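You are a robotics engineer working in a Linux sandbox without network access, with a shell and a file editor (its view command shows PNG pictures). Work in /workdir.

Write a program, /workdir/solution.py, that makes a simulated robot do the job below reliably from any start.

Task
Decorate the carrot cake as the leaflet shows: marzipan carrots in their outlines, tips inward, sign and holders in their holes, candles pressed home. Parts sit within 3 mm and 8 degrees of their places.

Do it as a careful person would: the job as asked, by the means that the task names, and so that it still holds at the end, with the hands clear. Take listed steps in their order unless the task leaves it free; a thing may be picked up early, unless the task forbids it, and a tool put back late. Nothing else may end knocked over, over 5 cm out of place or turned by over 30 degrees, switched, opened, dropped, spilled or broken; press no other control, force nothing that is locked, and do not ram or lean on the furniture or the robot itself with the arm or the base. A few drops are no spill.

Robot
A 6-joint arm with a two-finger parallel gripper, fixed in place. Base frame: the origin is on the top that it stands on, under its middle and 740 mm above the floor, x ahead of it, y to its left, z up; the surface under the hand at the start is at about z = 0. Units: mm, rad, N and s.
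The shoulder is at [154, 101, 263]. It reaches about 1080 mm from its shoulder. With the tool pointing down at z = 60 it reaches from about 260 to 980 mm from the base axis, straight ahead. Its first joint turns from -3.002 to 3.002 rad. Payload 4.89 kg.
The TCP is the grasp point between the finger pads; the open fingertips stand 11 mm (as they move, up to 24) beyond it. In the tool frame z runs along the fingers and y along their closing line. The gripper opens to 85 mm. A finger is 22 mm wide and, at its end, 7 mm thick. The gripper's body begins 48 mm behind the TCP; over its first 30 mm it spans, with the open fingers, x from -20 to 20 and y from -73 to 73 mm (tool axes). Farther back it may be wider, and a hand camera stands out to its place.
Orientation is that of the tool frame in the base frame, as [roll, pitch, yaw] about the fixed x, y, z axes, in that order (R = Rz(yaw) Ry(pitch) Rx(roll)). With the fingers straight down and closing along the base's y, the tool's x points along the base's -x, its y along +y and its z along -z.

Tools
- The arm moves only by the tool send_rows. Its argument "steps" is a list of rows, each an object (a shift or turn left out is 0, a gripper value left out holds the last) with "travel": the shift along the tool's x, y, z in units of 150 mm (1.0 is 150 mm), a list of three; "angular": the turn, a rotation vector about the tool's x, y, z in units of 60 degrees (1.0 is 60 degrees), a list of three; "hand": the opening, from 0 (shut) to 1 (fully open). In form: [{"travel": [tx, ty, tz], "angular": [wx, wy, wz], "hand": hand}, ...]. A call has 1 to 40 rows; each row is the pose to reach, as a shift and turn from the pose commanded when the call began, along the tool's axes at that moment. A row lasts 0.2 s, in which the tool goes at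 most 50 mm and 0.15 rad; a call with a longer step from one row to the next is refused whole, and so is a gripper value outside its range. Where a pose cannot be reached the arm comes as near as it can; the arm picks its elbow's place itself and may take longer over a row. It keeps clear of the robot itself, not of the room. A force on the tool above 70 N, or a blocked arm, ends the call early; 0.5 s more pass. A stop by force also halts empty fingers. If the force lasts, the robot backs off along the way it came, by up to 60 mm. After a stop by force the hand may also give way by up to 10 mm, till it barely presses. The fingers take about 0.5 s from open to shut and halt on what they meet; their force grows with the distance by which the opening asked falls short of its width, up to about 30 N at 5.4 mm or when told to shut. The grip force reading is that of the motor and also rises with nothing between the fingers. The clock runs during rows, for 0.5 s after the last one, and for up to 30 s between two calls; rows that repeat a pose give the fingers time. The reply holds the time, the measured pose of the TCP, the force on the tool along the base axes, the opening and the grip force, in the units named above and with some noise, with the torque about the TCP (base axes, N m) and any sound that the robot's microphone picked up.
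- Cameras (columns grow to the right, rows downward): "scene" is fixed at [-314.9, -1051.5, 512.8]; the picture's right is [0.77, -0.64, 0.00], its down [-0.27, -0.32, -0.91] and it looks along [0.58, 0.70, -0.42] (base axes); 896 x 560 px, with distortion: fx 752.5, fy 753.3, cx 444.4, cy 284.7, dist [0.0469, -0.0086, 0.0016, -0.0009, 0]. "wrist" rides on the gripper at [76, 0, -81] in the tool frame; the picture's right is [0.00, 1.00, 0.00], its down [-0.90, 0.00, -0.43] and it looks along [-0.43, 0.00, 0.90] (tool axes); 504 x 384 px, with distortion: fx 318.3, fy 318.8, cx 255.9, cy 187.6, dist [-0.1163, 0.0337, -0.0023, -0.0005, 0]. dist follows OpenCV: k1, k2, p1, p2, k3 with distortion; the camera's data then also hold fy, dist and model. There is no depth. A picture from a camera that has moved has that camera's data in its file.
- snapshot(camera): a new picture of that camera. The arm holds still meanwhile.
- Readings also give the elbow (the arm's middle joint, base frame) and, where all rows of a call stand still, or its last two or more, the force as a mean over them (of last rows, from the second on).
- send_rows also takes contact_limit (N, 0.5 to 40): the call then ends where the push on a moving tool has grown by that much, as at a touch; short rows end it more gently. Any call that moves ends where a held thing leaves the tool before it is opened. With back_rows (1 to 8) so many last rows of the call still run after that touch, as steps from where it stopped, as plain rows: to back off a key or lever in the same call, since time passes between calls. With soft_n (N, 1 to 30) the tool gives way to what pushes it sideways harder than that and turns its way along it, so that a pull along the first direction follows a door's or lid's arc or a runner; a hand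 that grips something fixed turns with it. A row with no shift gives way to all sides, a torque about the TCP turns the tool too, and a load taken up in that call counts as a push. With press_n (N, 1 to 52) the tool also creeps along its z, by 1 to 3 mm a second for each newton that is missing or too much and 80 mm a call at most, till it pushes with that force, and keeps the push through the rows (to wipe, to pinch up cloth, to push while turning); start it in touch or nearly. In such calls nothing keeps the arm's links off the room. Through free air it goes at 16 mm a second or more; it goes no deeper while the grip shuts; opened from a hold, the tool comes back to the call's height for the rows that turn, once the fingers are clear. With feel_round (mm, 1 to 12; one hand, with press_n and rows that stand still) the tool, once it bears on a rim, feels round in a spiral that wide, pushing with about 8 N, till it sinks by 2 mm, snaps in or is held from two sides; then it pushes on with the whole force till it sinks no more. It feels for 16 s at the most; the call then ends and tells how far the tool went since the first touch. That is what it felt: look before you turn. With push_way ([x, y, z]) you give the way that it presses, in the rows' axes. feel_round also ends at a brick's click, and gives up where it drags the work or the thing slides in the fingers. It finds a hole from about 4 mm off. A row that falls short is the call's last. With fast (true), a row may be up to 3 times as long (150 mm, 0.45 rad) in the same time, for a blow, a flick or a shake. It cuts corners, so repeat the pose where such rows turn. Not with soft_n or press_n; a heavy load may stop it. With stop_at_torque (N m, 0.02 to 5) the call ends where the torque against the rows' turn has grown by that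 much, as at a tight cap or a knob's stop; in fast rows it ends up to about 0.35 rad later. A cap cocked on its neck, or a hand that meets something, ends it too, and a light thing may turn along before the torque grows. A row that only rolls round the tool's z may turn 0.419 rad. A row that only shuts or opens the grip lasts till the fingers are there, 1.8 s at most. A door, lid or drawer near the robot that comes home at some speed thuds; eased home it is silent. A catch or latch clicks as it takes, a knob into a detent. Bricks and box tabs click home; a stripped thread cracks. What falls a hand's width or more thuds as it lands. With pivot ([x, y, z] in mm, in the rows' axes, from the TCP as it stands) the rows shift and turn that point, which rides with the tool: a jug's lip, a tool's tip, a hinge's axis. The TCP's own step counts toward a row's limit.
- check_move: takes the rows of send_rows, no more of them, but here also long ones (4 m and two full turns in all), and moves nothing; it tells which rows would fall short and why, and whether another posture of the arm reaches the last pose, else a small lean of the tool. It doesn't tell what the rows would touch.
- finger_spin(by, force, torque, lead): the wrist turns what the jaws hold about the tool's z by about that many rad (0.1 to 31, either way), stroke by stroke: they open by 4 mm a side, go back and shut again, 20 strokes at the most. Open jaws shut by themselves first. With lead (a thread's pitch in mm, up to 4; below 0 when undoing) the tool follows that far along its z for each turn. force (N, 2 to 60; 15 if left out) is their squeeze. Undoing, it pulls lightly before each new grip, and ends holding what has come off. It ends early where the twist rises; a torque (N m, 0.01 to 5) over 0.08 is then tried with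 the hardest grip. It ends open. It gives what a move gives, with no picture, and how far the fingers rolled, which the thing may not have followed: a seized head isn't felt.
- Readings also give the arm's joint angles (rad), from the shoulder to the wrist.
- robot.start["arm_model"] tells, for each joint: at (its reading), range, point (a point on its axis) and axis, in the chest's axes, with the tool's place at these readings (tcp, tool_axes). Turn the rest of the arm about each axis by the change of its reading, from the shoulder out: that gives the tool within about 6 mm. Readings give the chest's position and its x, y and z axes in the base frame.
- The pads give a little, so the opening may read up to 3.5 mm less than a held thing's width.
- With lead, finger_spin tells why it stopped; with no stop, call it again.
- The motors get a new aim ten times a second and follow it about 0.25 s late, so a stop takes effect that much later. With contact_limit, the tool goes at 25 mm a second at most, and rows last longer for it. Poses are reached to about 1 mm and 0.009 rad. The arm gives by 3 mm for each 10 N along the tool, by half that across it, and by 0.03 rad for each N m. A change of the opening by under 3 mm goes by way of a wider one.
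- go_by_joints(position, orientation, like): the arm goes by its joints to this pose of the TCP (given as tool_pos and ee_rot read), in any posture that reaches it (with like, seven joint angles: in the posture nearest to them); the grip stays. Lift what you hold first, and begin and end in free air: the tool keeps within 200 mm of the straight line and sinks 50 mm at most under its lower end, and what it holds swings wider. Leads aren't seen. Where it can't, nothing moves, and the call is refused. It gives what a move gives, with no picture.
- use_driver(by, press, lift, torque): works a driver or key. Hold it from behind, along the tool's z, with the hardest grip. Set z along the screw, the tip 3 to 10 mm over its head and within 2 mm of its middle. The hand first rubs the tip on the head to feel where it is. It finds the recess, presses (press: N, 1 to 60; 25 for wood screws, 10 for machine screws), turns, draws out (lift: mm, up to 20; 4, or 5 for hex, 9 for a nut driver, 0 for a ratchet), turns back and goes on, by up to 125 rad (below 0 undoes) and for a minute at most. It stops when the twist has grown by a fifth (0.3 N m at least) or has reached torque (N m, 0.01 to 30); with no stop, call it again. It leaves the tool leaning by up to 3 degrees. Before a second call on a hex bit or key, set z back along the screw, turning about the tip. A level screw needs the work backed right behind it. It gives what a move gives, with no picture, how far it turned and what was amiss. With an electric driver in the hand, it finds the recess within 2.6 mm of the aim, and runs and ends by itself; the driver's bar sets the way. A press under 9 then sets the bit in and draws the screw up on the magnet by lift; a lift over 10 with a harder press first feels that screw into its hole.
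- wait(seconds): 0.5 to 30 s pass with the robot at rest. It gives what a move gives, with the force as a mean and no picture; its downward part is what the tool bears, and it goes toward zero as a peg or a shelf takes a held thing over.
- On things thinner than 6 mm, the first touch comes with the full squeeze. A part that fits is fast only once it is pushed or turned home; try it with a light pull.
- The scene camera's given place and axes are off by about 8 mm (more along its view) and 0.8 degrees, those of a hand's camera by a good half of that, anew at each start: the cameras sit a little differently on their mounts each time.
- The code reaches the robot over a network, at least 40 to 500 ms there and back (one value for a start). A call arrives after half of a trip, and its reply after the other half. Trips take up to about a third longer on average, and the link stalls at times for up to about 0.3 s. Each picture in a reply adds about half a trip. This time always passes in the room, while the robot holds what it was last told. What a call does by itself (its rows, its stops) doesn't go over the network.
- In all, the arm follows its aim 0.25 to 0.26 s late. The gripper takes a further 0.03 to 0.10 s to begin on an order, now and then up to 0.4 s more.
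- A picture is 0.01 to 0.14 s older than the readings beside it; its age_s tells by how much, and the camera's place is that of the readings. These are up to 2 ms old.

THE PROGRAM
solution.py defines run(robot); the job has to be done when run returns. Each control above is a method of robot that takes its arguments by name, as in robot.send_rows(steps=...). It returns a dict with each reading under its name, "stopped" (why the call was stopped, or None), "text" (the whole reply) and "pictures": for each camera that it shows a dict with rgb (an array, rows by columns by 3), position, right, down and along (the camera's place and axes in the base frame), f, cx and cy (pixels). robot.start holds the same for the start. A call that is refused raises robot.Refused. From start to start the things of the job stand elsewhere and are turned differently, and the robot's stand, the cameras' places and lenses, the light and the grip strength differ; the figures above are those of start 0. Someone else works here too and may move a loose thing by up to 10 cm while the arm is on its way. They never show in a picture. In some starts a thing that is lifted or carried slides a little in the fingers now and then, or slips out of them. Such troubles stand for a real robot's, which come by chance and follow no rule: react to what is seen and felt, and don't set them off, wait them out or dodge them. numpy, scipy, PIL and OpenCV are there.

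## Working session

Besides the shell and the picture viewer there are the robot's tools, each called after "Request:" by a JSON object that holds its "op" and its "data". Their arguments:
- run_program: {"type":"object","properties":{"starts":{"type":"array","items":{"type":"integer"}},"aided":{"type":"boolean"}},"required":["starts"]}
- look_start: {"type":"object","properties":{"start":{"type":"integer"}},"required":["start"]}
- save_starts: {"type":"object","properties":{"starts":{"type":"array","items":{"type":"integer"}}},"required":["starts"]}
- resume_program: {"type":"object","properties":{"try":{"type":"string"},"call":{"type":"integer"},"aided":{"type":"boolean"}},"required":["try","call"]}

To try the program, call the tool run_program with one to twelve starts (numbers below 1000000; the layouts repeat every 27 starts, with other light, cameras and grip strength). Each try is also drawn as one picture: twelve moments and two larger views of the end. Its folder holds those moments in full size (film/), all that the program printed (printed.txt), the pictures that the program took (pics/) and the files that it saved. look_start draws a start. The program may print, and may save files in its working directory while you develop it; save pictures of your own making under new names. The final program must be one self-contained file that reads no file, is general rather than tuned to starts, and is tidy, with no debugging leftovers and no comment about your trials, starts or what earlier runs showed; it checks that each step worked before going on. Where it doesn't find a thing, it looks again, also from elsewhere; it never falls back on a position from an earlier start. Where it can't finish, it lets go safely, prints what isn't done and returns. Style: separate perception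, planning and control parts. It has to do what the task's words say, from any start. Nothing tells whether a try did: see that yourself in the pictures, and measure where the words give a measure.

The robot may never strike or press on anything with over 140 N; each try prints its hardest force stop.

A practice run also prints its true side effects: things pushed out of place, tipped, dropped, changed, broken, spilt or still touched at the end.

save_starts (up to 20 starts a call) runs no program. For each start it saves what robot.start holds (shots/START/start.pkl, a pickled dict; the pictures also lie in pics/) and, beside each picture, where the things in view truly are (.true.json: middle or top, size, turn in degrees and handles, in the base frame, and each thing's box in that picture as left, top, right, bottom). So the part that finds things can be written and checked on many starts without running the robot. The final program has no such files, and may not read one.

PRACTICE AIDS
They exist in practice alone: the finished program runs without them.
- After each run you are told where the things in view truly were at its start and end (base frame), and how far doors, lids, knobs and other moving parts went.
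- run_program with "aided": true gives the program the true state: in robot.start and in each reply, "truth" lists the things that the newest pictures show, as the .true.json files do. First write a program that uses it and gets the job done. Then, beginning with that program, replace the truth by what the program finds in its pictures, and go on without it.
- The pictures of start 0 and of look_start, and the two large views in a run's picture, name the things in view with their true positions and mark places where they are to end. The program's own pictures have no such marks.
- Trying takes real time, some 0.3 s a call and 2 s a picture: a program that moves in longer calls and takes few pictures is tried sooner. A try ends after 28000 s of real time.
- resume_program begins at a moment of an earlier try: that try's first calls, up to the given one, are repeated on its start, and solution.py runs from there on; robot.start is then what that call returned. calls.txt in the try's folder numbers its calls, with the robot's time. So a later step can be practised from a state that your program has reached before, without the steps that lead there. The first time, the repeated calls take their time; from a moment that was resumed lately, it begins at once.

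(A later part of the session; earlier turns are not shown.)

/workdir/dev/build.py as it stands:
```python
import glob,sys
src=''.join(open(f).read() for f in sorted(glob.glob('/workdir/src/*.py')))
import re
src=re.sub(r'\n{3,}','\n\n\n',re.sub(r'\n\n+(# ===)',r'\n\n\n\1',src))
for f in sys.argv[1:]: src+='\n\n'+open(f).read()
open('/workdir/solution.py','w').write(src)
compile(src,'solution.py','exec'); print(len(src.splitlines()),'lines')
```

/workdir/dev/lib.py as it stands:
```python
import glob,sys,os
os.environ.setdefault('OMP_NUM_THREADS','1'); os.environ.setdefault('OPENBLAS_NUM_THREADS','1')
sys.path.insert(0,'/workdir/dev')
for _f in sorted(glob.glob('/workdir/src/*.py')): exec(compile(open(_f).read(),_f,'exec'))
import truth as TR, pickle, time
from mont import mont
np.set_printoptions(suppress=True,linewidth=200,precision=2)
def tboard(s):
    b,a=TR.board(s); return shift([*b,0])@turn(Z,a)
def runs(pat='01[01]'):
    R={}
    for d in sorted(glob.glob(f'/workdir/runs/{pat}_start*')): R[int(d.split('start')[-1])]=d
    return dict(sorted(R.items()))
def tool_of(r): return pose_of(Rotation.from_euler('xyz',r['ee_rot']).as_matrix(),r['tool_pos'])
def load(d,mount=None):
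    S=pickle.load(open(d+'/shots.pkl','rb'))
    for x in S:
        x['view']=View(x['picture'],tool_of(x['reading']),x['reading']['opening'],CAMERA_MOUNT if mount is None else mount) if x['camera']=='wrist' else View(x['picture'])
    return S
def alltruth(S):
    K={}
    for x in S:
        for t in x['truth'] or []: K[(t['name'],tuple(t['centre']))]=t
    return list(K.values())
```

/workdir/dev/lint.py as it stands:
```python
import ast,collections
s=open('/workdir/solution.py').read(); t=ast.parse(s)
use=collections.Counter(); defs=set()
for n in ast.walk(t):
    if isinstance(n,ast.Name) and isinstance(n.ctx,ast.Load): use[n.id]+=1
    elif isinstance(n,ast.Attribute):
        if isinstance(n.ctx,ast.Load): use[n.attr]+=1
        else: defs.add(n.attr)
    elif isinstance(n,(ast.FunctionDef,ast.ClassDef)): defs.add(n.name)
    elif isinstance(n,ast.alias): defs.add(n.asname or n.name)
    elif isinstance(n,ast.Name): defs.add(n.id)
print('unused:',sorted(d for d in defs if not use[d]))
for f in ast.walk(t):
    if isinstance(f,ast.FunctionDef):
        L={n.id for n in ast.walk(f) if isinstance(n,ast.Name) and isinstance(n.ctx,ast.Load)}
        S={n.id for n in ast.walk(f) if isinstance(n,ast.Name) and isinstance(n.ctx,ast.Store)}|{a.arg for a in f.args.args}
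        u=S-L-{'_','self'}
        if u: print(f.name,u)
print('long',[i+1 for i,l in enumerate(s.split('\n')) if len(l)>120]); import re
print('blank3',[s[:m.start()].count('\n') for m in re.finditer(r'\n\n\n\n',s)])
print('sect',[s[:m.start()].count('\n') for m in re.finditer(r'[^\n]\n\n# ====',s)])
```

```bash
cd /workdir; ./py dev/build.py; ./py dev/check.py 041 | grep -v '^  ' | cut -c1-200; grep -H PRINT runs/041_*/log.txt | grep -v decorated | sed 's/runs.041_start//;s/.log.txt:PRINT//' | uniq -c | cut -c1-130 | head -40; grep -ho "BEARINGS leaflet [-0-9.]*" runs/041_*/log.txt | cut -c18- | tr '\n' ' '; grep -c bench runs/041_*/log.txt | cut -d: -f2 | tr '\n' ' '
```

```text
2741 lines
041_start1021 real 1736 cpu 47 shots 136 clock 1009.1 | car3 xy1.0 z0.5..0.6 t0 y3 | hol4 xy1.0 z0.8..1.0 t0 | sig1 xy1.1 z0.5..0.5 t3 y0 | can4 xy1.0 z0.3..0.5 t0
041_start1023 real 1581 cpu 47 shots 124 clock 998.8 | car3 xy1.1 z0.1..0.3 t0 y0 | hol4 xy1.0 z0.4..0.6 t0 | sig1 xy0.2 z-0.0..-0.0 t0 y0 | can4 xy1.0 z-0.1..0.1 t0
041_start1024 real 1438 cpu 55 shots 128 clock 893.3 | car3 xy1.3 z-0.5..-0.2 t0 y2 | hol4 xy1.0 z-0.4..0.1 t0 | sig1 xy1.4 z-1.0..-1.0 t3 y0 | can4 xy1.2 z-0.9..-0.4 t0
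041_start1025 real 1611 cpu 51 shots 132 clock 1030.4 | car3 xy0.9 z-0.3..-0.0 t0 y0 | hol4 xy0.5 z-0.0..0.3 t0 | sig1 xy0.6 z-0.5..-0.5 t2 y0 | can4 xy0.6 z-0.5..-0.2 t0
041_start1026 real 1402 cpu 47 shots 116 clock 894.0 | car3 xy1.0 z-0.4..-0.2 t0 y1 | hol4 xy0.7 z-0.2..0.2 t0 | sig1 xy0.8 z-0.7..-0.7 t1 y0 | can4 xy0.8 z-0.7..-0.3 t0
041_start1029 real 1648 cpu 46 shots 113 clock 1057.7 | car3 xy1.2 z-0.5..0.0 t0 y3 | hol4 xy1.1 z-0.3..0.6 t0 | sig1 xy0.7 z0.1..0.1 t1 y0 | can4 xy1.4 z-0.8..0.1 t0
041_start1035 real 2294 cpu 88 shots 188 clock 1465.1 | car3 xy1.1 z0.1..0.1 t0 y1 | hol4 xy1.0 z0.4..0.4 t0 | sig1 xy0.9 z-0.2..-0.2 t0 y0 | can4 xy1.0 z-0.1..-0.1 t0
041_start1036 real 1424 cpu 48 shots 119 clock 890.9 | car3 xy1.1 z-0.3..0.6 t0 y1 | hol4 xy0.9 z0.8..0.9 t0 | sig1 xy1.0 z0.9..0.9 t4 y0 | can4 xy0.8 z0.5..0.6 t0
041_start1037 real 1487 cpu 54 shots 129 clock 952.1 | car3 xy1.1 z0.3..0.4 t0 y1 | hol4 xy0.8 z0.5..0.6 t0 | sig1 xy0.9 z-0.0..-0.0 t2 y0 | can4 xy0.9 z0.0..0.1 t0
041_start1038 real 1602 cpu 39 shots 114 clock 1040.9 | car3 xy1.2 z-0.6..-0.1 t0 y1 | hol4 xy1.0 z-0.4..0.3 t0 | sig1 xy1.7 z-0.0..-0.0 t4 y1 | can4 xy1.0 z0.0..0.5 t0
041_start1043 real 1864 cpu 64 shots 144 clock 1237.6 | car3 xy1.3 z-0.6..-0.2 t0 y0 | hol4 xy1.4 z-0.2..0.4 t0 | sig1 xy1.9 z0.1..0.1 t2 y0 | can4 xy1.3 z-0.7..-0.1 t0
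041_start1045 real 1586 cpu 52 shots 129 clock 1039.3 | car3 xy0.5 z-0.1..-0.0 t0 y1 | hol4 xy0.7 z0.1..0.3 t0 | sig1 xy0.8 z-0.4..-0.4 t0 y0 | can4 xy0.6 z-0.4..-0.2 t0
      1 1021 The sign has slid in the fingers.
      1 1021 Trying again: the sign does not go into its place.
      1 1023 Trying again: the fingers did not get hold of the holder.
      1 1024 Trying again: the fingers did not get hold of the holder.
      1 1029 The candle has slid in the fingers.
      1 1035 Trying again: a move ended early: stopped in row 16: the held thing left the tool; the commanded pose is now the meas
      1 1035 Trying again: the holder has left the fingers.
      1 1035 Trying again: a move ended early: stopped in row 2: the held thing left the tool; the commanded pose is now the measu
      1 1036 Trying again: the fingers did not get hold of the holder.
      1 1036 The holder has slid in the fingers.
      1 1037 Trying again: a move ended early: stopped in row 8: the held thing left the tool; the commanded pose is now the measu
      1 1037 Trying again: a move ended early: stopped in row 6: the held thing left the tool; the commanded pose is now the measu
      1 1038 The candle has slid in the fingers.
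      1 1043 Trying again: the fingers did not get hold of the carrot.
      1 1043 The holder has slid in the fingers.
0.0 9.0 0.0 -1.0 -1.0 45.0 -11.0 -3.0 0.0 -2.0 0.0 -16.0 3 3 2 4 2 2 9 0 2 0 4 5 
```

```bash
cd /workdir && wc -l solution.py && ./py dev/lint.py; grep -n -i "truth\|open(\|pickle\|\.save\|imwrite" solution.py | head; ls runs | tail -3
```

```text
2741 solution.py
unused: ['_', '__init__']
long []
blank3 []
sect []
2019:    def open(self, opening):
2027:        self.open(max(width - 16, 0))
2098:            self.arm.open(opening)
2126:                    self.arm.open(FULL_OPENING)
2438:        arm.open(pick.opening)
2443:            arm.open(pick.opening)
2514:        self.arm.open(min(self.arm.opening + 1 + LET_GO, FULL_OPENING))
041_start1038
041_start1043
041_start1045
```

Request:
{"op": "run_program", "data": {"starts": [2000,2001,2002,2003,2004,2005,2006,2007,2008,2009,2010,2011], "aided": false}}

```text
start 2000: the program ran to its end; ended at 1300 s after 736 calls; force stops 0; side effects: none; picture: runs/042_start2000/film.png
truly, at the start (base frame, mm): carrot cake middle [266.0, -412.0, 46.0], turned 12.0 degrees; candle holder middle [339.0, -701.0, 17.0], turned 180.0 degrees; candle holder middle [152.0, -462.0, 17.0], turned -58.0 degrees; candle holder middle [451.0, -560.0, 18.0], turned 168.0 degrees; candle holder middle [434.0, -456.0, 18.0], turned -84.0 degrees; marzipan carrot middle [186.0, -214.0, 17.0], turned 172.0 degrees; marzipan carrot middle [396.0, -138.0, 7.0], turned -5.0 degrees; marzipan carrot middle [301.0, -214.0, 17.0], turned 47.0 degrees; birthday sign middle [409.0, -240.0, 48.0], turned -90.0 degrees; birthday candle middle [207.0, -630.0, 41.0], turned 90.0 degrees; birthday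 candle middle [262.0, -630.0, 41.0], turned 90.0 degrees; birthday candle middle [317.0, -630.0, 41.0], turned 90.0 degrees; birthday candle middle [372.0, -630.0, 41.0], turned 90.0 degrees; leaflet middle [572.0, -420.0, 133.0], turned -90.0 degrees
truly, at the end (base frame, mm): carrot cake middle [266.0, -412.0, 46.0], turned 12.0 degrees; candle holder middle [312.0, -442.0, 77.0], turned 178.0 degrees; candle holder middle [221.0, -382.0, 77.0], turned -140.0 degrees; candle holder middle [296.0, -367.0, 77.0], turned -163.0 degrees; candle holder middle [237.0, -457.0, 77.0], turned 150.0 degrees; marzipan carrot middle [223.0, -422.0, 85.0], turned -170.0 degrees; marzipan carrot middle [275.0, -456.0, 85.0], turned -79.0 degrees; marzipan carrot middle [310.0, -403.0, 85.0], turned 12.0 degrees; birthday sign middle [253.0, -348.0, 92.0], turned 12.0 degrees; birthday candle middle [221.0, -382.0, 115.0], turned 103.0 degrees; birthday candle middle [312.0, -442.0, 115.0], turned 100.0 degrees; birthday candle middle [296.0, -367.0, 115.0], turned 100.0 degrees; birthday candle middle [237.0, -457.0, 115.0], turned 85.0 degrees; cake board middle [312.0, -420.0, 16.0], turned -90.0 degrees; leaflet middle [572.0, -420.0, 133.0], turned -90.0 degrees
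Trying again: the fingers did not get hold of the holder.
Trying again: the fingers did not get hold of the holder.
The candle has slid in the fingers.
The cake is decorated.

start 2001: the program ran to its end; ended at 925 s after 659 calls; force stops 0; side effects: none; picture: runs/042_start2001/film.png
truly, at the start (base frame, mm): carrot cake middle [534.0, -142.0, 46.0], turned -43.0 degrees; candle holder middle [560.0, -400.0, 12.0], turned -54.0 degrees; candle holder middle [763.0, -195.0, 18.0], turned 41.0 degrees; candle holder middle [715.0, -206.0, 18.0], turned -123.0 degrees; candle holder middle [697.0, -312.0, 8.0], turned 132.0 degrees; marzipan carrot middle [378.0, -268.0, 7.0], turned 143.0 degrees; marzipan carrot middle [257.0, -197.0, 7.0], turned 32.0 degrees; marzipan carrot middle [334.0, -20.0, 17.0], turned 80.0 degrees; birthday sign middle [459.0, 48.0, 48.0], turned -45.0 degrees; birthday candle middle [592.0, -370.0, 41.0], turned 135.0 degrees; birthday candle middle [631.0, -331.0, 41.0], turned 135.0 degrees; birthday candle middle [670.0, -292.0, 41.0], turned 135.0 degrees; birthday candle middle [709.0, -253.0, 41.0], turned 135.0 degrees; leaflet middle [672.0, 70.0, 133.0], turned -45.0 degrees
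truly, at the end (base frame, mm): carrot cake middle [534.0, -142.0, 46.0], turned -43.0 degrees; candle holder middle [536.0, -196.0, 77.0], turned 175.0 degrees; candle holder middle [588.0, -141.0, 77.0], turned -84.0 degrees; candle holder middle [532.0, -88.0, 77.0], turned -101.0 degrees; candle holder middle [480.0, -144.0, 77.0], turned -147.0 degrees; marzipan carrot middle [502.0, -112.0, 85.0], turned 138.0 degrees; marzipan carrot middle [504.0, -175.0, 85.0], turned -132.0 degrees; marzipan carrot middle [566.0, -173.0, 85.0], turned -44.0 degrees; birthday sign middle [577.0, -96.0, 92.0], turned -43.0 degrees; birthday candle middle [480.0, -144.0, 115.0], turned 139.0 degrees; birthday candle middle [536.0, -196.0, 115.0], turned 138.0 degrees; birthday candle middle [588.0, -141.0, 115.0], turned 136.0 degrees; birthday candle middle [532.0, -88.0, 115.0], turned 138.0 degrees; cake board middle [518.0, -147.0, 16.0], turned -45.0 degrees; leaflet middle [672.0, 70.0, 133.0], turned -45.0 degrees
The candle has slid in the fingers.
The cake is decorated.

start 2002: the program ran to its end; ended at 826 s after 627 calls; force stops 0; side effects: none; picture: runs/042_start2002/film.png
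truly, at the start (base frame, mm): carrot cake middle [517.0, -172.0, 46.0], turned -41.0 degrees; candle holder middle [675.0, -401.0, 17.0], turned -164.0 degrees; candle holder middle [756.0, -280.0, 8.0], turned 110.0 degrees; candle holder middle [265.0, -214.0, 8.0], turned 27.0 degrees; candle holder middle [526.0, -389.0, 17.0], turned -60.0 degrees; marzipan carrot middle [413.0, -304.0, 7.0], turned 91.0 degrees; marzipan carrot middle [365.0, 13.0, 17.0], turned -175.0 degrees; marzipan carrot middle [354.0, 104.0, 7.0], turned -114.0 degrees; birthday sign middle [459.0, 48.0, 48.0], turned -45.0 degrees; birthday candle middle [592.0, -370.0, 41.0], turned 135.0 degrees; birthday candle middle [631.0, -331.0, 41.0], turned 135.0 degrees; birthday candle middle [670.0, -292.0, 41.0], turned 135.0 degrees; birthday candle middle [709.0, -253.0, 41.0], turned 135.0 degrees; cake board middle [518.0, -147.0, 16.0], turned -45.0 degrees; leaflet middle [701.0, 37.0, 133.0], turned -45.0 degrees
truly, at the end (base frame, mm): carrot cake middle [517.0, -172.0, 46.0], turned -40.0 degrees; candle holder middle [522.0, -225.0, 77.0], turned -158.0 degrees; candle holder middle [513.0, -118.0, 77.0], turned -172.0 degrees; candle holder middle [463.0, -176.0, 77.0], turned -177.0 degrees; candle holder middle [571.0, -168.0, 77.0], turned 66.0 degrees; marzipan carrot middle [483.0, -143.0, 85.0], turned 140.0 degrees; marzipan carrot middle [488.0, -205.0, 85.0], turned -131.0 degrees; marzipan carrot middle [551.0, -201.0, 85.0], turned -41.0 degrees; birthday sign middle [557.0, -124.0, 92.0], turned 140.0 degrees; birthday candle middle [463.0, -176.0, 115.0], turned 140.0 degrees; birthday candle middle [571.0, -168.0, 115.0], turned 154.0 degrees; birthday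 candle middle [522.0, -225.0, 115.0], turned 127.0 degrees; birthday candle middle [513.0, -118.0, 115.0], turned 137.0 degrees; cake board middle [518.0, -147.0, 16.0], turned -45.0 degrees; leaflet middle [701.0, 37.0, 133.0], turned -45.0 degrees
Trying again: the holder is no longer where it was.
Trying again: the camera cannot get there.
Trying again: a move ended early: stopped in row 11: the held thing left the tool; the commanded pose is now the measured one.
The cake is decorated.

start 2003: the program ran to its end; ended at 994 s after 683 calls; force stops 0; side effects: none; picture: runs/042_start2003/film.png
truly, at the start (base frame, mm): carrot cake middle [312.0, -420.0, 46.0], turned -90.0 degrees; candle holder middle [383.0, -799.0, 8.0], turned -152.0 degrees; candle holder middle [153.0, -564.0, 8.0], turned -7.0 degrees; candle holder middle [101.0, -544.0, 8.0], turned 125.0 degrees; candle holder middle [263.0, -532.0, 18.0], turned 1.0 degrees; marzipan carrot middle [320.0, -178.0, 13.0], turned 138.0 degrees; marzipan carrot middle [401.0, -102.0, 7.0], turned 165.0 degrees; marzipan carrot middle [171.0, -363.0, 17.0], turned -17.0 degrees; birthday sign middle [409.0, -240.0, 48.0], turned -90.0 degrees; birthday candle middle [207.0, -630.0, 41.0], turned 90.0 degrees; birthday candle middle [262.0, -630.0, 41.0], turned 90.0 degrees; birthday candle middle [317.0, -630.0, 41.0], turned 90.0 degrees; birthday candle middle [372.0, -630.0, 41.0], turned 90.0 degrees; cake board middle [312.0, -420.0, 16.0], turned -90.0 degrees; leaflet middle [572.0, -420.0, 133.0], turned -90.0 degrees
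truly, at the end (base frame, mm): carrot cake middle [312.0, -420.0, 46.0], turned -90.0 degrees; candle holder middle [274.0, -382.0, 77.0], turned -180.0 degrees; candle holder middle [351.0, -458.0, 77.0], turned 96.0 degrees; candle holder middle [350.0, -381.0, 77.0], turned -160.0 degrees; candle holder middle [274.0, -459.0, 77.0], turned -86.0 degrees; marzipan carrot middle [311.0, -465.0, 85.0], turned -90.0 degrees; marzipan carrot middle [267.0, -420.0, 85.0], turned 180.0 degrees; marzipan carrot middle [312.0, -376.0, 85.0], turned 89.0 degrees; birthday sign middle [377.0, -419.0, 92.0], turned -90.0 degrees; birthday candle middle [274.0, -382.0, 115.0], turned 107.0 degrees; birthday candle middle [274.0, -459.0, 115.0], turned 92.0 degrees; birthday candle middle [351.0, -458.0, 115.0], turned 91.0 degrees; birthday candle middle [350.0, -381.0, 115.0], turned 105.0 degrees; cake board middle [312.0, -420.0, 16.0], turned -90.0 degrees; leaflet middle [572.0, -420.0, 133.0], turned -90.0 degrees
Trying again: a move ended early: stopped in row 12: the held thing left the tool; the commanded pose is now the measured one.
Trying again: the fingers did not get hold of the holder.
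The cake is decorated.

start 2004: the program ran to its end; ended at 1382 s after 779 calls; force stops 0; side effects: none; picture: runs/042_start2004/film.png
truly, at the start (base frame, mm): carrot cake middle [262.0, -470.0, 46.0], turned -90.0 degrees; candle holder middle [94.0, -730.0, 8.0], turned -22.0 degrees; candle holder middle [382.0, -666.0, 18.0], turned 75.0 degrees; candle holder middle [310.0, -813.0, 17.0], turned -125.0 degrees; candle holder middle [123.0, -537.0, 18.0], turned 74.0 degrees; marzipan carrot middle [100.0, -423.0, 11.0], turned -126.0 degrees; marzipan carrot middle [171.0, -263.0, 17.0], turned -174.0 degrees; marzipan carrot middle [252.0, -301.0, 17.0], turned -115.0 degrees; birthday sign middle [359.0, -290.0, 48.0], turned -90.0 degrees; birthday candle middle [157.0, -680.0, 41.0], turned 90.0 degrees; birthday candle middle [212.0, -680.0, 41.0], turned 90.0 degrees; birthday candle middle [267.0, -680.0, 41.0], turned 90.0 degrees; birthday candle middle [322.0, -680.0, 41.0], turned 90.0 degrees; cake board middle [262.0, -470.0, 16.0], turned -90.0 degrees; leaflet middle [525.0, -468.0, 133.0], turned -89.0 degrees
truly, at the end (base frame, mm): carrot cake middle [262.0, -470.0, 46.0], turned -90.0 degrees; candle holder middle [224.0, -432.0, 77.0], turned 73.0 degrees; candle holder middle [300.0, -432.0, 77.0], turned -136.0 degrees; candle holder middle [300.0, -508.0, 77.0], turned -18.0 degrees; candle holder middle [224.0, -508.0, 77.0], turned 119.0 degrees; marzipan carrot middle [218.0, -470.0, 85.0], turned 180.0 degrees; marzipan carrot middle [262.0, -425.0, 85.0], turned 90.0 degrees; marzipan carrot middle [262.0, -514.0, 85.0], turned -90.0 degrees; birthday sign middle [327.0, -470.0, 92.0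], turned -90.0 degrees; birthday candle middle [224.0, -432.0, 115.0], turned 90.0 degrees; birthday candle middle [300.0, -508.0, 115.0], turned 107.0 degrees; birthday candle middle [224.0, -508.0, 115.0], turned 90.0 degrees; birthday candle middle [300.0, -432.0, 115.0], turned 92.0 degrees; cake board middle [262.0, -470.0, 16.0], turned -90.0 degrees; leaflet middle [525.0, -468.0, 133.0], turned -89.0 degrees
Trying again: a move ended early: stopped in row 6: the held thing left the tool; the commanded pose is now the measured one.
The cake is decorated.

start 2005: the program ran to its end; ended at 903 s after 674 calls; force stops 0; side effects: none; picture: runs/042_start2005/film.png
truly, at the start (base frame, mm): carrot cake middle [518.0, -147.0, 46.0], turned -45.0 degrees; candle holder middle [778.0, -314.0, 17.0], turned -33.0 degrees; candle holder middle [579.0, -14.0, 18.0], turned 114.0 degrees; candle holder middle [756.0, -272.0, 8.0], turned -91.0 degrees; candle holder middle [709.0, -356.0, 17.0], turned -71.0 degrees; marzipan carrot middle [337.0, -225.0, 7.0], turned 138.0 degrees; marzipan carrot middle [291.0, -173.0, 7.0], turned -39.0 degrees; marzipan carrot middle [386.0, 50.0, 17.0], turned -175.0 degrees; birthday sign middle [459.0, 48.0, 48.0], turned -45.0 degrees; birthday candle middle [592.0, -370.0, 41.0], turned 135.0 degrees; birthday candle middle [631.0, -331.0, 41.0], turned 135.0 degrees; birthday candle middle [670.0, -292.0, 41.0], turned 135.0 degrees; birthday candle middle [709.0, -253.0, 41.0], turned 135.0 degrees; cake board middle [518.0, -147.0, 16.0], turned -45.0 degrees
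truly, at the end (base frame, mm): carrot cake middle [518.0, -147.0, 46.0], turned -45.0 degrees; candle holder middle [572.0, -147.0, 77.0], turned -29.0 degrees; candle holder middle [464.0, -147.0, 77.0], turned -138.0 degrees; candle holder middle [518.0, -201.0, 77.0], turned -161.0 degrees; candle holder middle [517.0, -93.0, 77.0], turned -150.0 degrees; marzipan carrot middle [486.0, -116.0, 85.0], turned 135.0 degrees; marzipan carrot middle [550.0, -178.0, 85.0], turned -44.0 degrees; marzipan carrot middle [486.0, -179.0, 85.0], turned -136.0 degrees; birthday sign middle [563.0, -102.0, 92.0], turned -45.0 degrees; birthday candle middle [464.0, -147.0, 115.0], turned 136.0 degrees; birthday candle middle [518.0, -201.0, 115.0], turned 135.0 degrees; birthday candle middle [572.0, -147.0, 115.0], turned 150.0 degrees; birthday candle middle [517.0, -93.0, 115.0], turned 120.0 degrees; cake board middle [518.0, -147.0, 16.0], turned -45.0 degrees; leaflet middle [701.0, 37.0, 133.0], turned -45.0 degrees
The cake is decorated.

start 2006: the program ran to its end; ended at 1204 s after 713 calls; force stops 0; side effects: none; picture: runs/042_start2006/film.png
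truly, at the start (base frame, mm): carrot cake middle [485.0, -191.0, 46.0], turned 97.0 degrees; candle holder middle [404.0, -399.0, 18.0], turned 24.0 degrees; candle holder middle [254.0, -445.0, 19.0], turned -72.0 degrees; candle holder middle [197.0, -313.0, 17.0], turned 155.0 degrees; candle holder middle [161.0, -315.0, 8.0], turned -111.0 degrees; marzipan carrot middle [777.0, -400.0, 7.0], turned -73.0 degrees; marzipan carrot middle [660.0, -154.0, 7.0], turned 1.0 degrees; marzipan carrot middle [724.0, -240.0, 7.0], turned -92.0 degrees; birthday sign middle [660.0, -409.0, 48.0], turned -180.0 degrees; birthday candle middle [270.0, -207.0, 41.0], turned 0.0 degrees; birthday candle middle [270.0, -262.0, 41.0], turned 0.0 degrees; birthday candle middle [270.0, -317.0, 41.0], turned 0.0 degrees; birthday candle middle [270.0, -372.0, 41.0], turned 0.0 degrees; cake board middle [480.0, -312.0, 16.0], turned -180.0 degrees; leaflet middle [480.0, -572.0, 133.0], turned 180.0 degrees
truly, at the end (base frame, mm): carrot cake middle [485.0, -191.0, 46.0], turned 97.0 degrees; candle holder middle [519.0, -149.0, 77.0], turned -72.0 degrees; candle holder middle [443.0, -158.0, 77.0], turned -159.0 degrees; candle holder middle [452.0, -234.0, 77.0], turned -82.0 degrees; candle holder middle [528.0, -224.0, 77.0], turned 124.0 degrees; marzipan carrot middle [491.0, -236.0, 85.0], turned -82.0 degrees; marzipan carrot middle [481.0, -148.0, 85.0], turned 97.0 degrees; marzipan carrot middle [529.0, -186.0, 85.0], turned 7.0 degrees; birthday sign middle [420.0, -199.0, 92.0], turned 97.0 degrees; birthday candle middle [443.0, -158.0, 115.0], turned 36.0 degrees; birthday candle middle [452.0, -234.0, 115.0], turned 33.0 degrees; birthday candle middle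 [528.0, -224.0, 115.0], turned 39.0 degrees; birthday candle middle [519.0, -149.0, 115.0], turned 52.0 degrees; cake board middle [480.0, -312.0, 16.0], turned 180.0 degrees; leaflet middle [480.0, -572.0, 133.0], turned 180.0 degrees
Trying again: a move ended early: stopped in row 6: the held thing left the tool; the commanded pose is now the measured one.
The cake is decorated.

start 2007: the program ran to its end; ended at 1296 s after 739 calls; force stops 0; side effects: none; picture: runs/042_start2007/film.png
truly, at the start (base frame, mm): carrot cake middle [100.0, -450.0, 46.0], turned 7.0 degrees; candle holder middle [159.0, -639.0, 18.0], turned 79.0 degrees; candle holder middle [24.0, -579.0, 17.0], turned 33.0 degrees; candle holder middle [215.0, -707.0, 10.0], turned -25.0 degrees; candle holder middle [345.0, -316.0, 18.0], turned -161.0 degrees; marzipan carrot middle [62.0, -305.0, 17.0], turned -151.0 degrees; marzipan carrot middle [327.0, -485.0, 17.0], turned -133.0 degrees; marzipan carrot middle [262.0, -571.0, 17.0], turned 100.0 degrees; birthday sign middle [301.0, -282.0, 48.0], turned -89.0 degrees; birthday candle middle [108.0, -676.0, 41.0], turned 91.0 degrees; birthday candle middle [163.0, -675.0, 41.0], turned 91.0 degrees; birthday candle middle [218.0, -674.0, 41.0], turned 91.0 degrees; birthday candle middle [273.0, -673.0, 41.0], turned 91.0 degrees; leaflet middle [472.0, -470.0, 133.0], turned -90.0 degrees; cake board middle [208.0, -464.0, 16.0], turned -89.0 degrees
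truly, at the end (base frame, mm): carrot cake middle [100.0, -450.0, 46.0], turned 7.0 degrees; candle holder middle [159.0, -639.0, 18.0], turned 79.0 degrees; candle holder middle [24.0, -579.0, 17.0], turned 33.0 degrees; candle holder middle [215.0, -707.0, 10.0], turned -25.0 degrees; candle holder middle [345.0, -316.0, 18.0], turned -161.0 degrees; marzipan carrot middle [105.0, -496.0, 85.0], turned -84.0 degrees; marzipan carrot middle [371.0, -595.0, 7.0], turned -101.0 degrees; marzipan carrot middle [144.0, -444.0, 85.0], turned 7.0 degrees; birthday sign middle [301.0, -282.0, 48.0], turned -89.0 degrees; birthday candle middle [108.0, -676.0, 41.0], turned 91.0 degrees; birthday candle middle [163.0, -675.0, 41.0], turned 91.0 degrees; birthday candle middle [218.0, -674.0, 41.0], turned 91.0 degrees; birthday candle middle [273.0, -673.0, 41.0], turned 91.0 degrees; cake board middle [208.0, -464.0, 16.0], turned -89.0 degrees; leaflet middle [472.0, -470.0, 133.0], turned -90.0 degrees
The carrot has slid in the fingers.
Trying again: a move ended early: stopped in row 6: the held thing left the tool; the commanded pose is now the measured one.
Trying again: the hand cannot get at a carrot.
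Trying again: the hand cannot get at a carrot.
Trying again: the hand cannot get at a carrot.
Trying again: the hand cannot get at a carrot.
Trying again: the hand cannot get at a carrot.
Trying again: the hand cannot get at a carrot.
Trying again: the hand cannot get at a carrot.
Trying again: the hand cannot get at a carrot.
Trying again: the hand cannot get at a carrot.
Trying again: the hand cannot get at a carrot.
Trying again: the hand cannot get at a carrot.
Trying again: the hand cannot get at a carrot.
Trying again: the hand cannot get at a carrot.
Trying again: the hand cannot get at a carrot.
Trying again: the hand cannot get at a carrot.
Trying again: the hand cannot get at a carrot.
Trying again: the hand cannot get at a carrot.
Trying again: the hand cannot get at a carrot.
Trying again: the hand cannot get at a carrot.
Trying again: the hand cannot get at a carrot.
Trying again: the hand cannot get at a carrot.
Trying again: the hand cannot get at a carrot.
Trying again: the hand cannot get at a carrot.
Trying again: the hand cannot get at a carrot.
Trying again: the hand cannot get at a carrot.
Trying again: the hand cannot get at a carrot.
Stopped: it has taken too many tries. Not on the cake: carrot, holder, holder, holder, holder, sign, candle, candle, candle, candle.

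start 2008: the program ran to its end; ended at 53 s after 50 calls; force stops 0; side effects: none; picture: runs/042_start2008/film.png
truly, at the start (base frame, mm): carrot cake middle [140.0, -344.0, 44.0], turned 98.0 degrees; candle holder middle [363.0, -636.0, 17.0], turned -29.0 degrees; candle holder middle [422.0, -581.0, 18.0], turned 151.0 degrees; candle holder middle [368.0, -427.0, 18.0], turned -180.0 degrees; candle holder middle [311.0, -312.0, 18.0], turned 0.0 degrees; marzipan carrot middle [422.0, -349.0, 17.0], turned 42.0 degrees; marzipan carrot middle [330.0, -467.0, 17.0], turned 115.0 degrees; marzipan carrot middle [390.0, -281.0, 17.0], turned -48.0 degrees; birthday sign middle [409.0, -190.0, 48.0], turned -90.0 degrees; birthday candle middle [207.0, -580.0, 41.0], turned 90.0 degrees; birthday candle middle [262.0, -580.0, 41.0], turned 90.0 degrees; birthday candle middle [317.0, -580.0, 41.0], turned 90.0 degrees; birthday candle middle [372.0, -580.0, 41.0], turned 90.0 degrees
truly, at the end (base frame, mm): carrot cake middle [140.0, -344.0, 44.0], turned 98.0 degrees; candle holder middle [363.0, -636.0, 17.0], turned -29.0 degrees; candle holder middle [422.0, -581.0, 18.0], turned 151.0 degrees; candle holder middle [368.0, -427.0, 18.0], turned -180.0 degrees; candle holder middle [311.0, -312.0, 18.0], turned 0.0 degrees; marzipan carrot middle [422.0, -349.0, 17.0], turned 42.0 degrees; marzipan carrot middle [330.0, -467.0, 17.0], turned 115.0 degrees; marzipan carrot middle [390.0, -281.0, 17.0], turned -48.0 degrees; birthday sign middle [409.0, -190.0, 48.0], turned -90.0 degrees; birthday candle middle [207.0, -580.0, 41.0], turned 90.0 degrees; birthday candle middle [262.0, -580.0, 41.0], turned 90.0 degrees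; birthday candle middle [317.0, -580.0, 41.0], turned 90.0 degrees; birthday candle middle [372.0, -580.0, 41.0], turned 90.0 degrees; cake board middle [312.0, -370.0, 16.0], turned -90.0 degrees; leaflet middle [572.0, -370.0, 133.0], turned -90.0 degrees
Stopped: the cake is nowhere to be seen. Not on the cake: carrot, carrot, carrot, holder, holder, holder, holder, sign, candle, candle, candle, candle.

start 2009: the program ran to its end; ended at 772 s after 573 calls; force stops 0; side effects: none; picture: runs/042_start2009/film.png
truly, at the start (base frame, mm): carrot cake middle [447.0, -218.0, 46.0], turned -45.0 degrees; candle holder middle [284.0, -120.0, 19.0], turned -37.0 degrees; candle holder middle [537.0, -117.0, 18.0], turned 4.0 degrees; candle holder middle [705.0, -452.0, 8.0], turned 75.0 degrees; candle holder middle [317.0, -352.0, 17.0], turned -171.0 degrees; marzipan carrot middle [401.0, -423.0, 7.0], turned 2.0 degrees; marzipan carrot middle [342.0, -313.0, 17.0], turned 133.0 degrees; marzipan carrot middle [313.0, -28.0, 17.0], turned 58.0 degrees; birthday sign middle [388.0, -22.0, 48.0], turned -45.0 degrees; birthday candle middle [521.0, -441.0, 41.0], turned 135.0 degrees; birthday candle middle [560.0, -402.0, 41.0], turned 135.0 degrees; birthday candle middle [599.0, -363.0, 41.0], turned 135.0 degrees; birthday candle middle [638.0, -324.0, 41.0], turned 135.0 degrees; cake board middle [447.0, -218.0, 16.0], turned -45.0 degrees
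truly, at the end (base frame, mm): carrot cake middle [447.0, -218.0, 46.0], turned -45.0 degrees; candle holder middle [447.0, -272.0, 77.0], turned 165.0 degrees; candle holder middle [501.0, -217.0, 77.0], turned -56.0 degrees; candle holder middle [447.0, -163.0, 77.0], turned -129.0 degrees; candle holder middle [393.0, -218.0, 77.0], turned -149.0 degrees; marzipan carrot middle [478.0, -249.0, 85.0], turned -45.0 degrees; marzipan carrot middle [416.0, -250.0, 85.0], turned -135.0 degrees; marzipan carrot middle [415.0, -186.0, 85.0], turned 135.0 degrees; birthday sign middle [492.0, -172.0, 92.0], turned -45.0 degrees; birthday candle middle [447.0, -272.0, 115.0], turned 135.0 degrees; birthday candle middle [501.0, -217.0, 115.0], turned 147.0 degrees; birthday candle middle [447.0, -163.0, 115.0], turned 151.0 degrees; birthday candle middle [393.0, -218.0, 115.0], turned 120.0 degrees; cake board middle [447.0, -218.0, 16.0], turned -45.0 degrees; leaflet middle [631.0, -34.0, 133.0], turned -45.0 degrees
The cake is decorated.

start 2010: the program ran to its end; ended at 826 s after 628 calls; force stops 0; side effects: none; picture: runs/042_start2010/film.png
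truly, at the start (base frame, mm): carrot cake middle [530.0, -138.0, 44.0], turned -170.0 degrees; candle holder middle [289.0, -123.0, 17.0], turned 48.0 degrees; candle holder middle [119.0, -392.0, 8.0], turned 116.0 degrees; candle holder middle [469.0, -309.0, 18.0], turned -128.0 degrees; candle holder middle [214.0, -377.0, 8.0], turned -170.0 degrees; marzipan carrot middle [780.0, -437.0, 7.0], turned -11.0 degrees; marzipan carrot middle [772.0, -201.0, 7.0], turned -139.0 degrees; marzipan carrot middle [588.0, -434.0, 17.0], turned 20.0 degrees; birthday sign middle [660.0, -409.0, 48.0], turned -180.0 degrees; birthday candle middle [270.0, -207.0, 41.0], turned 0.0 degrees; birthday candle middle [270.0, -262.0, 41.0], turned 0.0 degrees; birthday candle middle [270.0, -317.0, 41.0], turned 0.0 degrees; birthday candle middle [270.0, -372.0, 41.0], turned 0.0 degrees
truly, at the end (base frame, mm): carrot cake middle [530.0, -138.0, 44.0], turned -170.0 degrees; candle holder middle [485.0, -104.0, 71.0], turned 88.0 degrees; candle holder middle [561.0, -90.0, 69.0], turned 147.0 degrees; candle holder middle [500.0, -179.0, 79.0], turned 146.0 degrees; candle holder middle [575.0, -164.0, 77.0], turned -49.0 degrees; marzipan carrot middle [574.0, -126.0, 81.0], turned 10.0 degrees; marzipan carrot middle [487.0, -141.0, 83.0], turned -170.0 degrees; marzipan carrot middle [522.0, -90.0, 77.0], turned 100.0 degrees; birthday sign middle [541.0, -194.0, 96.0], turned -170.0 degrees; birthday candle middle [500.0, -175.0, 117.0], turned 43.0 degrees; birthday candle middle [575.0, -160.0, 116.0], turned 71.0 degrees; birthday candle middle [485.0, -99.0, 109.0], turned 53.0 degrees; birthday candle middle [561.0, -86.0, 108.0], turned 55.0 degrees;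 cake board middle [480.0, -312.0, 16.0], turned 180.0 degrees
Trying again: the fingers did not get hold of the carrot.
The cake is decorated.

start 2011: the program ran to its end; ended at 983 s after 733 calls; force stops 0; side effects: none; picture: runs/042_start2011/film.png
truly, at the start (base frame, mm): carrot cake middle [560.0, 119.0, 46.0], turned -135.0 degrees; candle holder middle [310.0, -22.0, 17.0], turned -128.0 degrees; candle holder middle [474.0, 237.0, 18.0], turned -157.0 degrees; candle holder middle [194.0, 62.0, 8.0], turned 122.0 degrees; marzipan carrot middle [777.0, 282.0, 7.0], turned 55.0 degrees; marzipan carrot middle [507.0, 415.0, 7.0], turned 84.0 degrees; marzipan carrot middle [595.0, 294.0, 17.0], turned 84.0 degrees; birthday sign middle [756.0, 178.0, 48.0], turned -135.0 degrees; birthday candle middle [337.0, 44.0, 41.0], turned 45.0 degrees; birthday candle middle [376.0, 6.0, 41.0], turned 45.0 degrees; birthday candle middle [415.0, -33.0, 41.0], turned 45.0 degrees; birthday candle middle [454.0, -72.0, 41.0], turned 45.0 degrees
truly, at the end (base frame, mm): carrot cake middle [560.0, 119.0, 46.0], turned -135.0 degrees; candle holder middle [506.0, 118.0, 77.0], turned -125.0 degrees; candle holder middle [560.0, 172.0, 77.0], turned -113.0 degrees; candle holder middle [561.0, 65.0, 77.0], turned -96.0 degrees; candle holder middle [614.0, 119.0, 77.0], turned -161.0 degrees; marzipan carrot middle [529.0, 150.0, 85.0], turned 136.0 degrees; marzipan carrot middle [529.0, 86.0, 85.0], turned -135.0 degrees; marzipan carrot middle [592.0, 150.0, 85.0], turned 46.0 degrees; birthday sign middle [604.0, 74.0, 92.0], turned -135.0 degrees; birthday candle middle [560.0, 172.0, 115.0], turned 89.0 degrees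; birthday candle middle [506.0, 118.0, 115.0], turned 71.0 degrees; birthday candle middle [561.0, 65.0, 115.0], turned 74.0 degrees; birthday candle middle [614.0, 119.0, 115.0], turned 76.0 degrees; cake board middle [560.0, 119.0, 16.0], turned -135.0 degrees; leaflet middle [744.0, -65.0, 133.0], turned -135.0 degrees
The carrot has slid in the fingers.
Trying again: the hand cannot bring the carrot there.
The carrot has slid in the fingers.
Trying again: the hand cannot bring the carrot there.
Trying again: a move ended early: stopped in row 7: the held thing left the tool; the commanded pose is now the measured one.
The cake is decorated.
```

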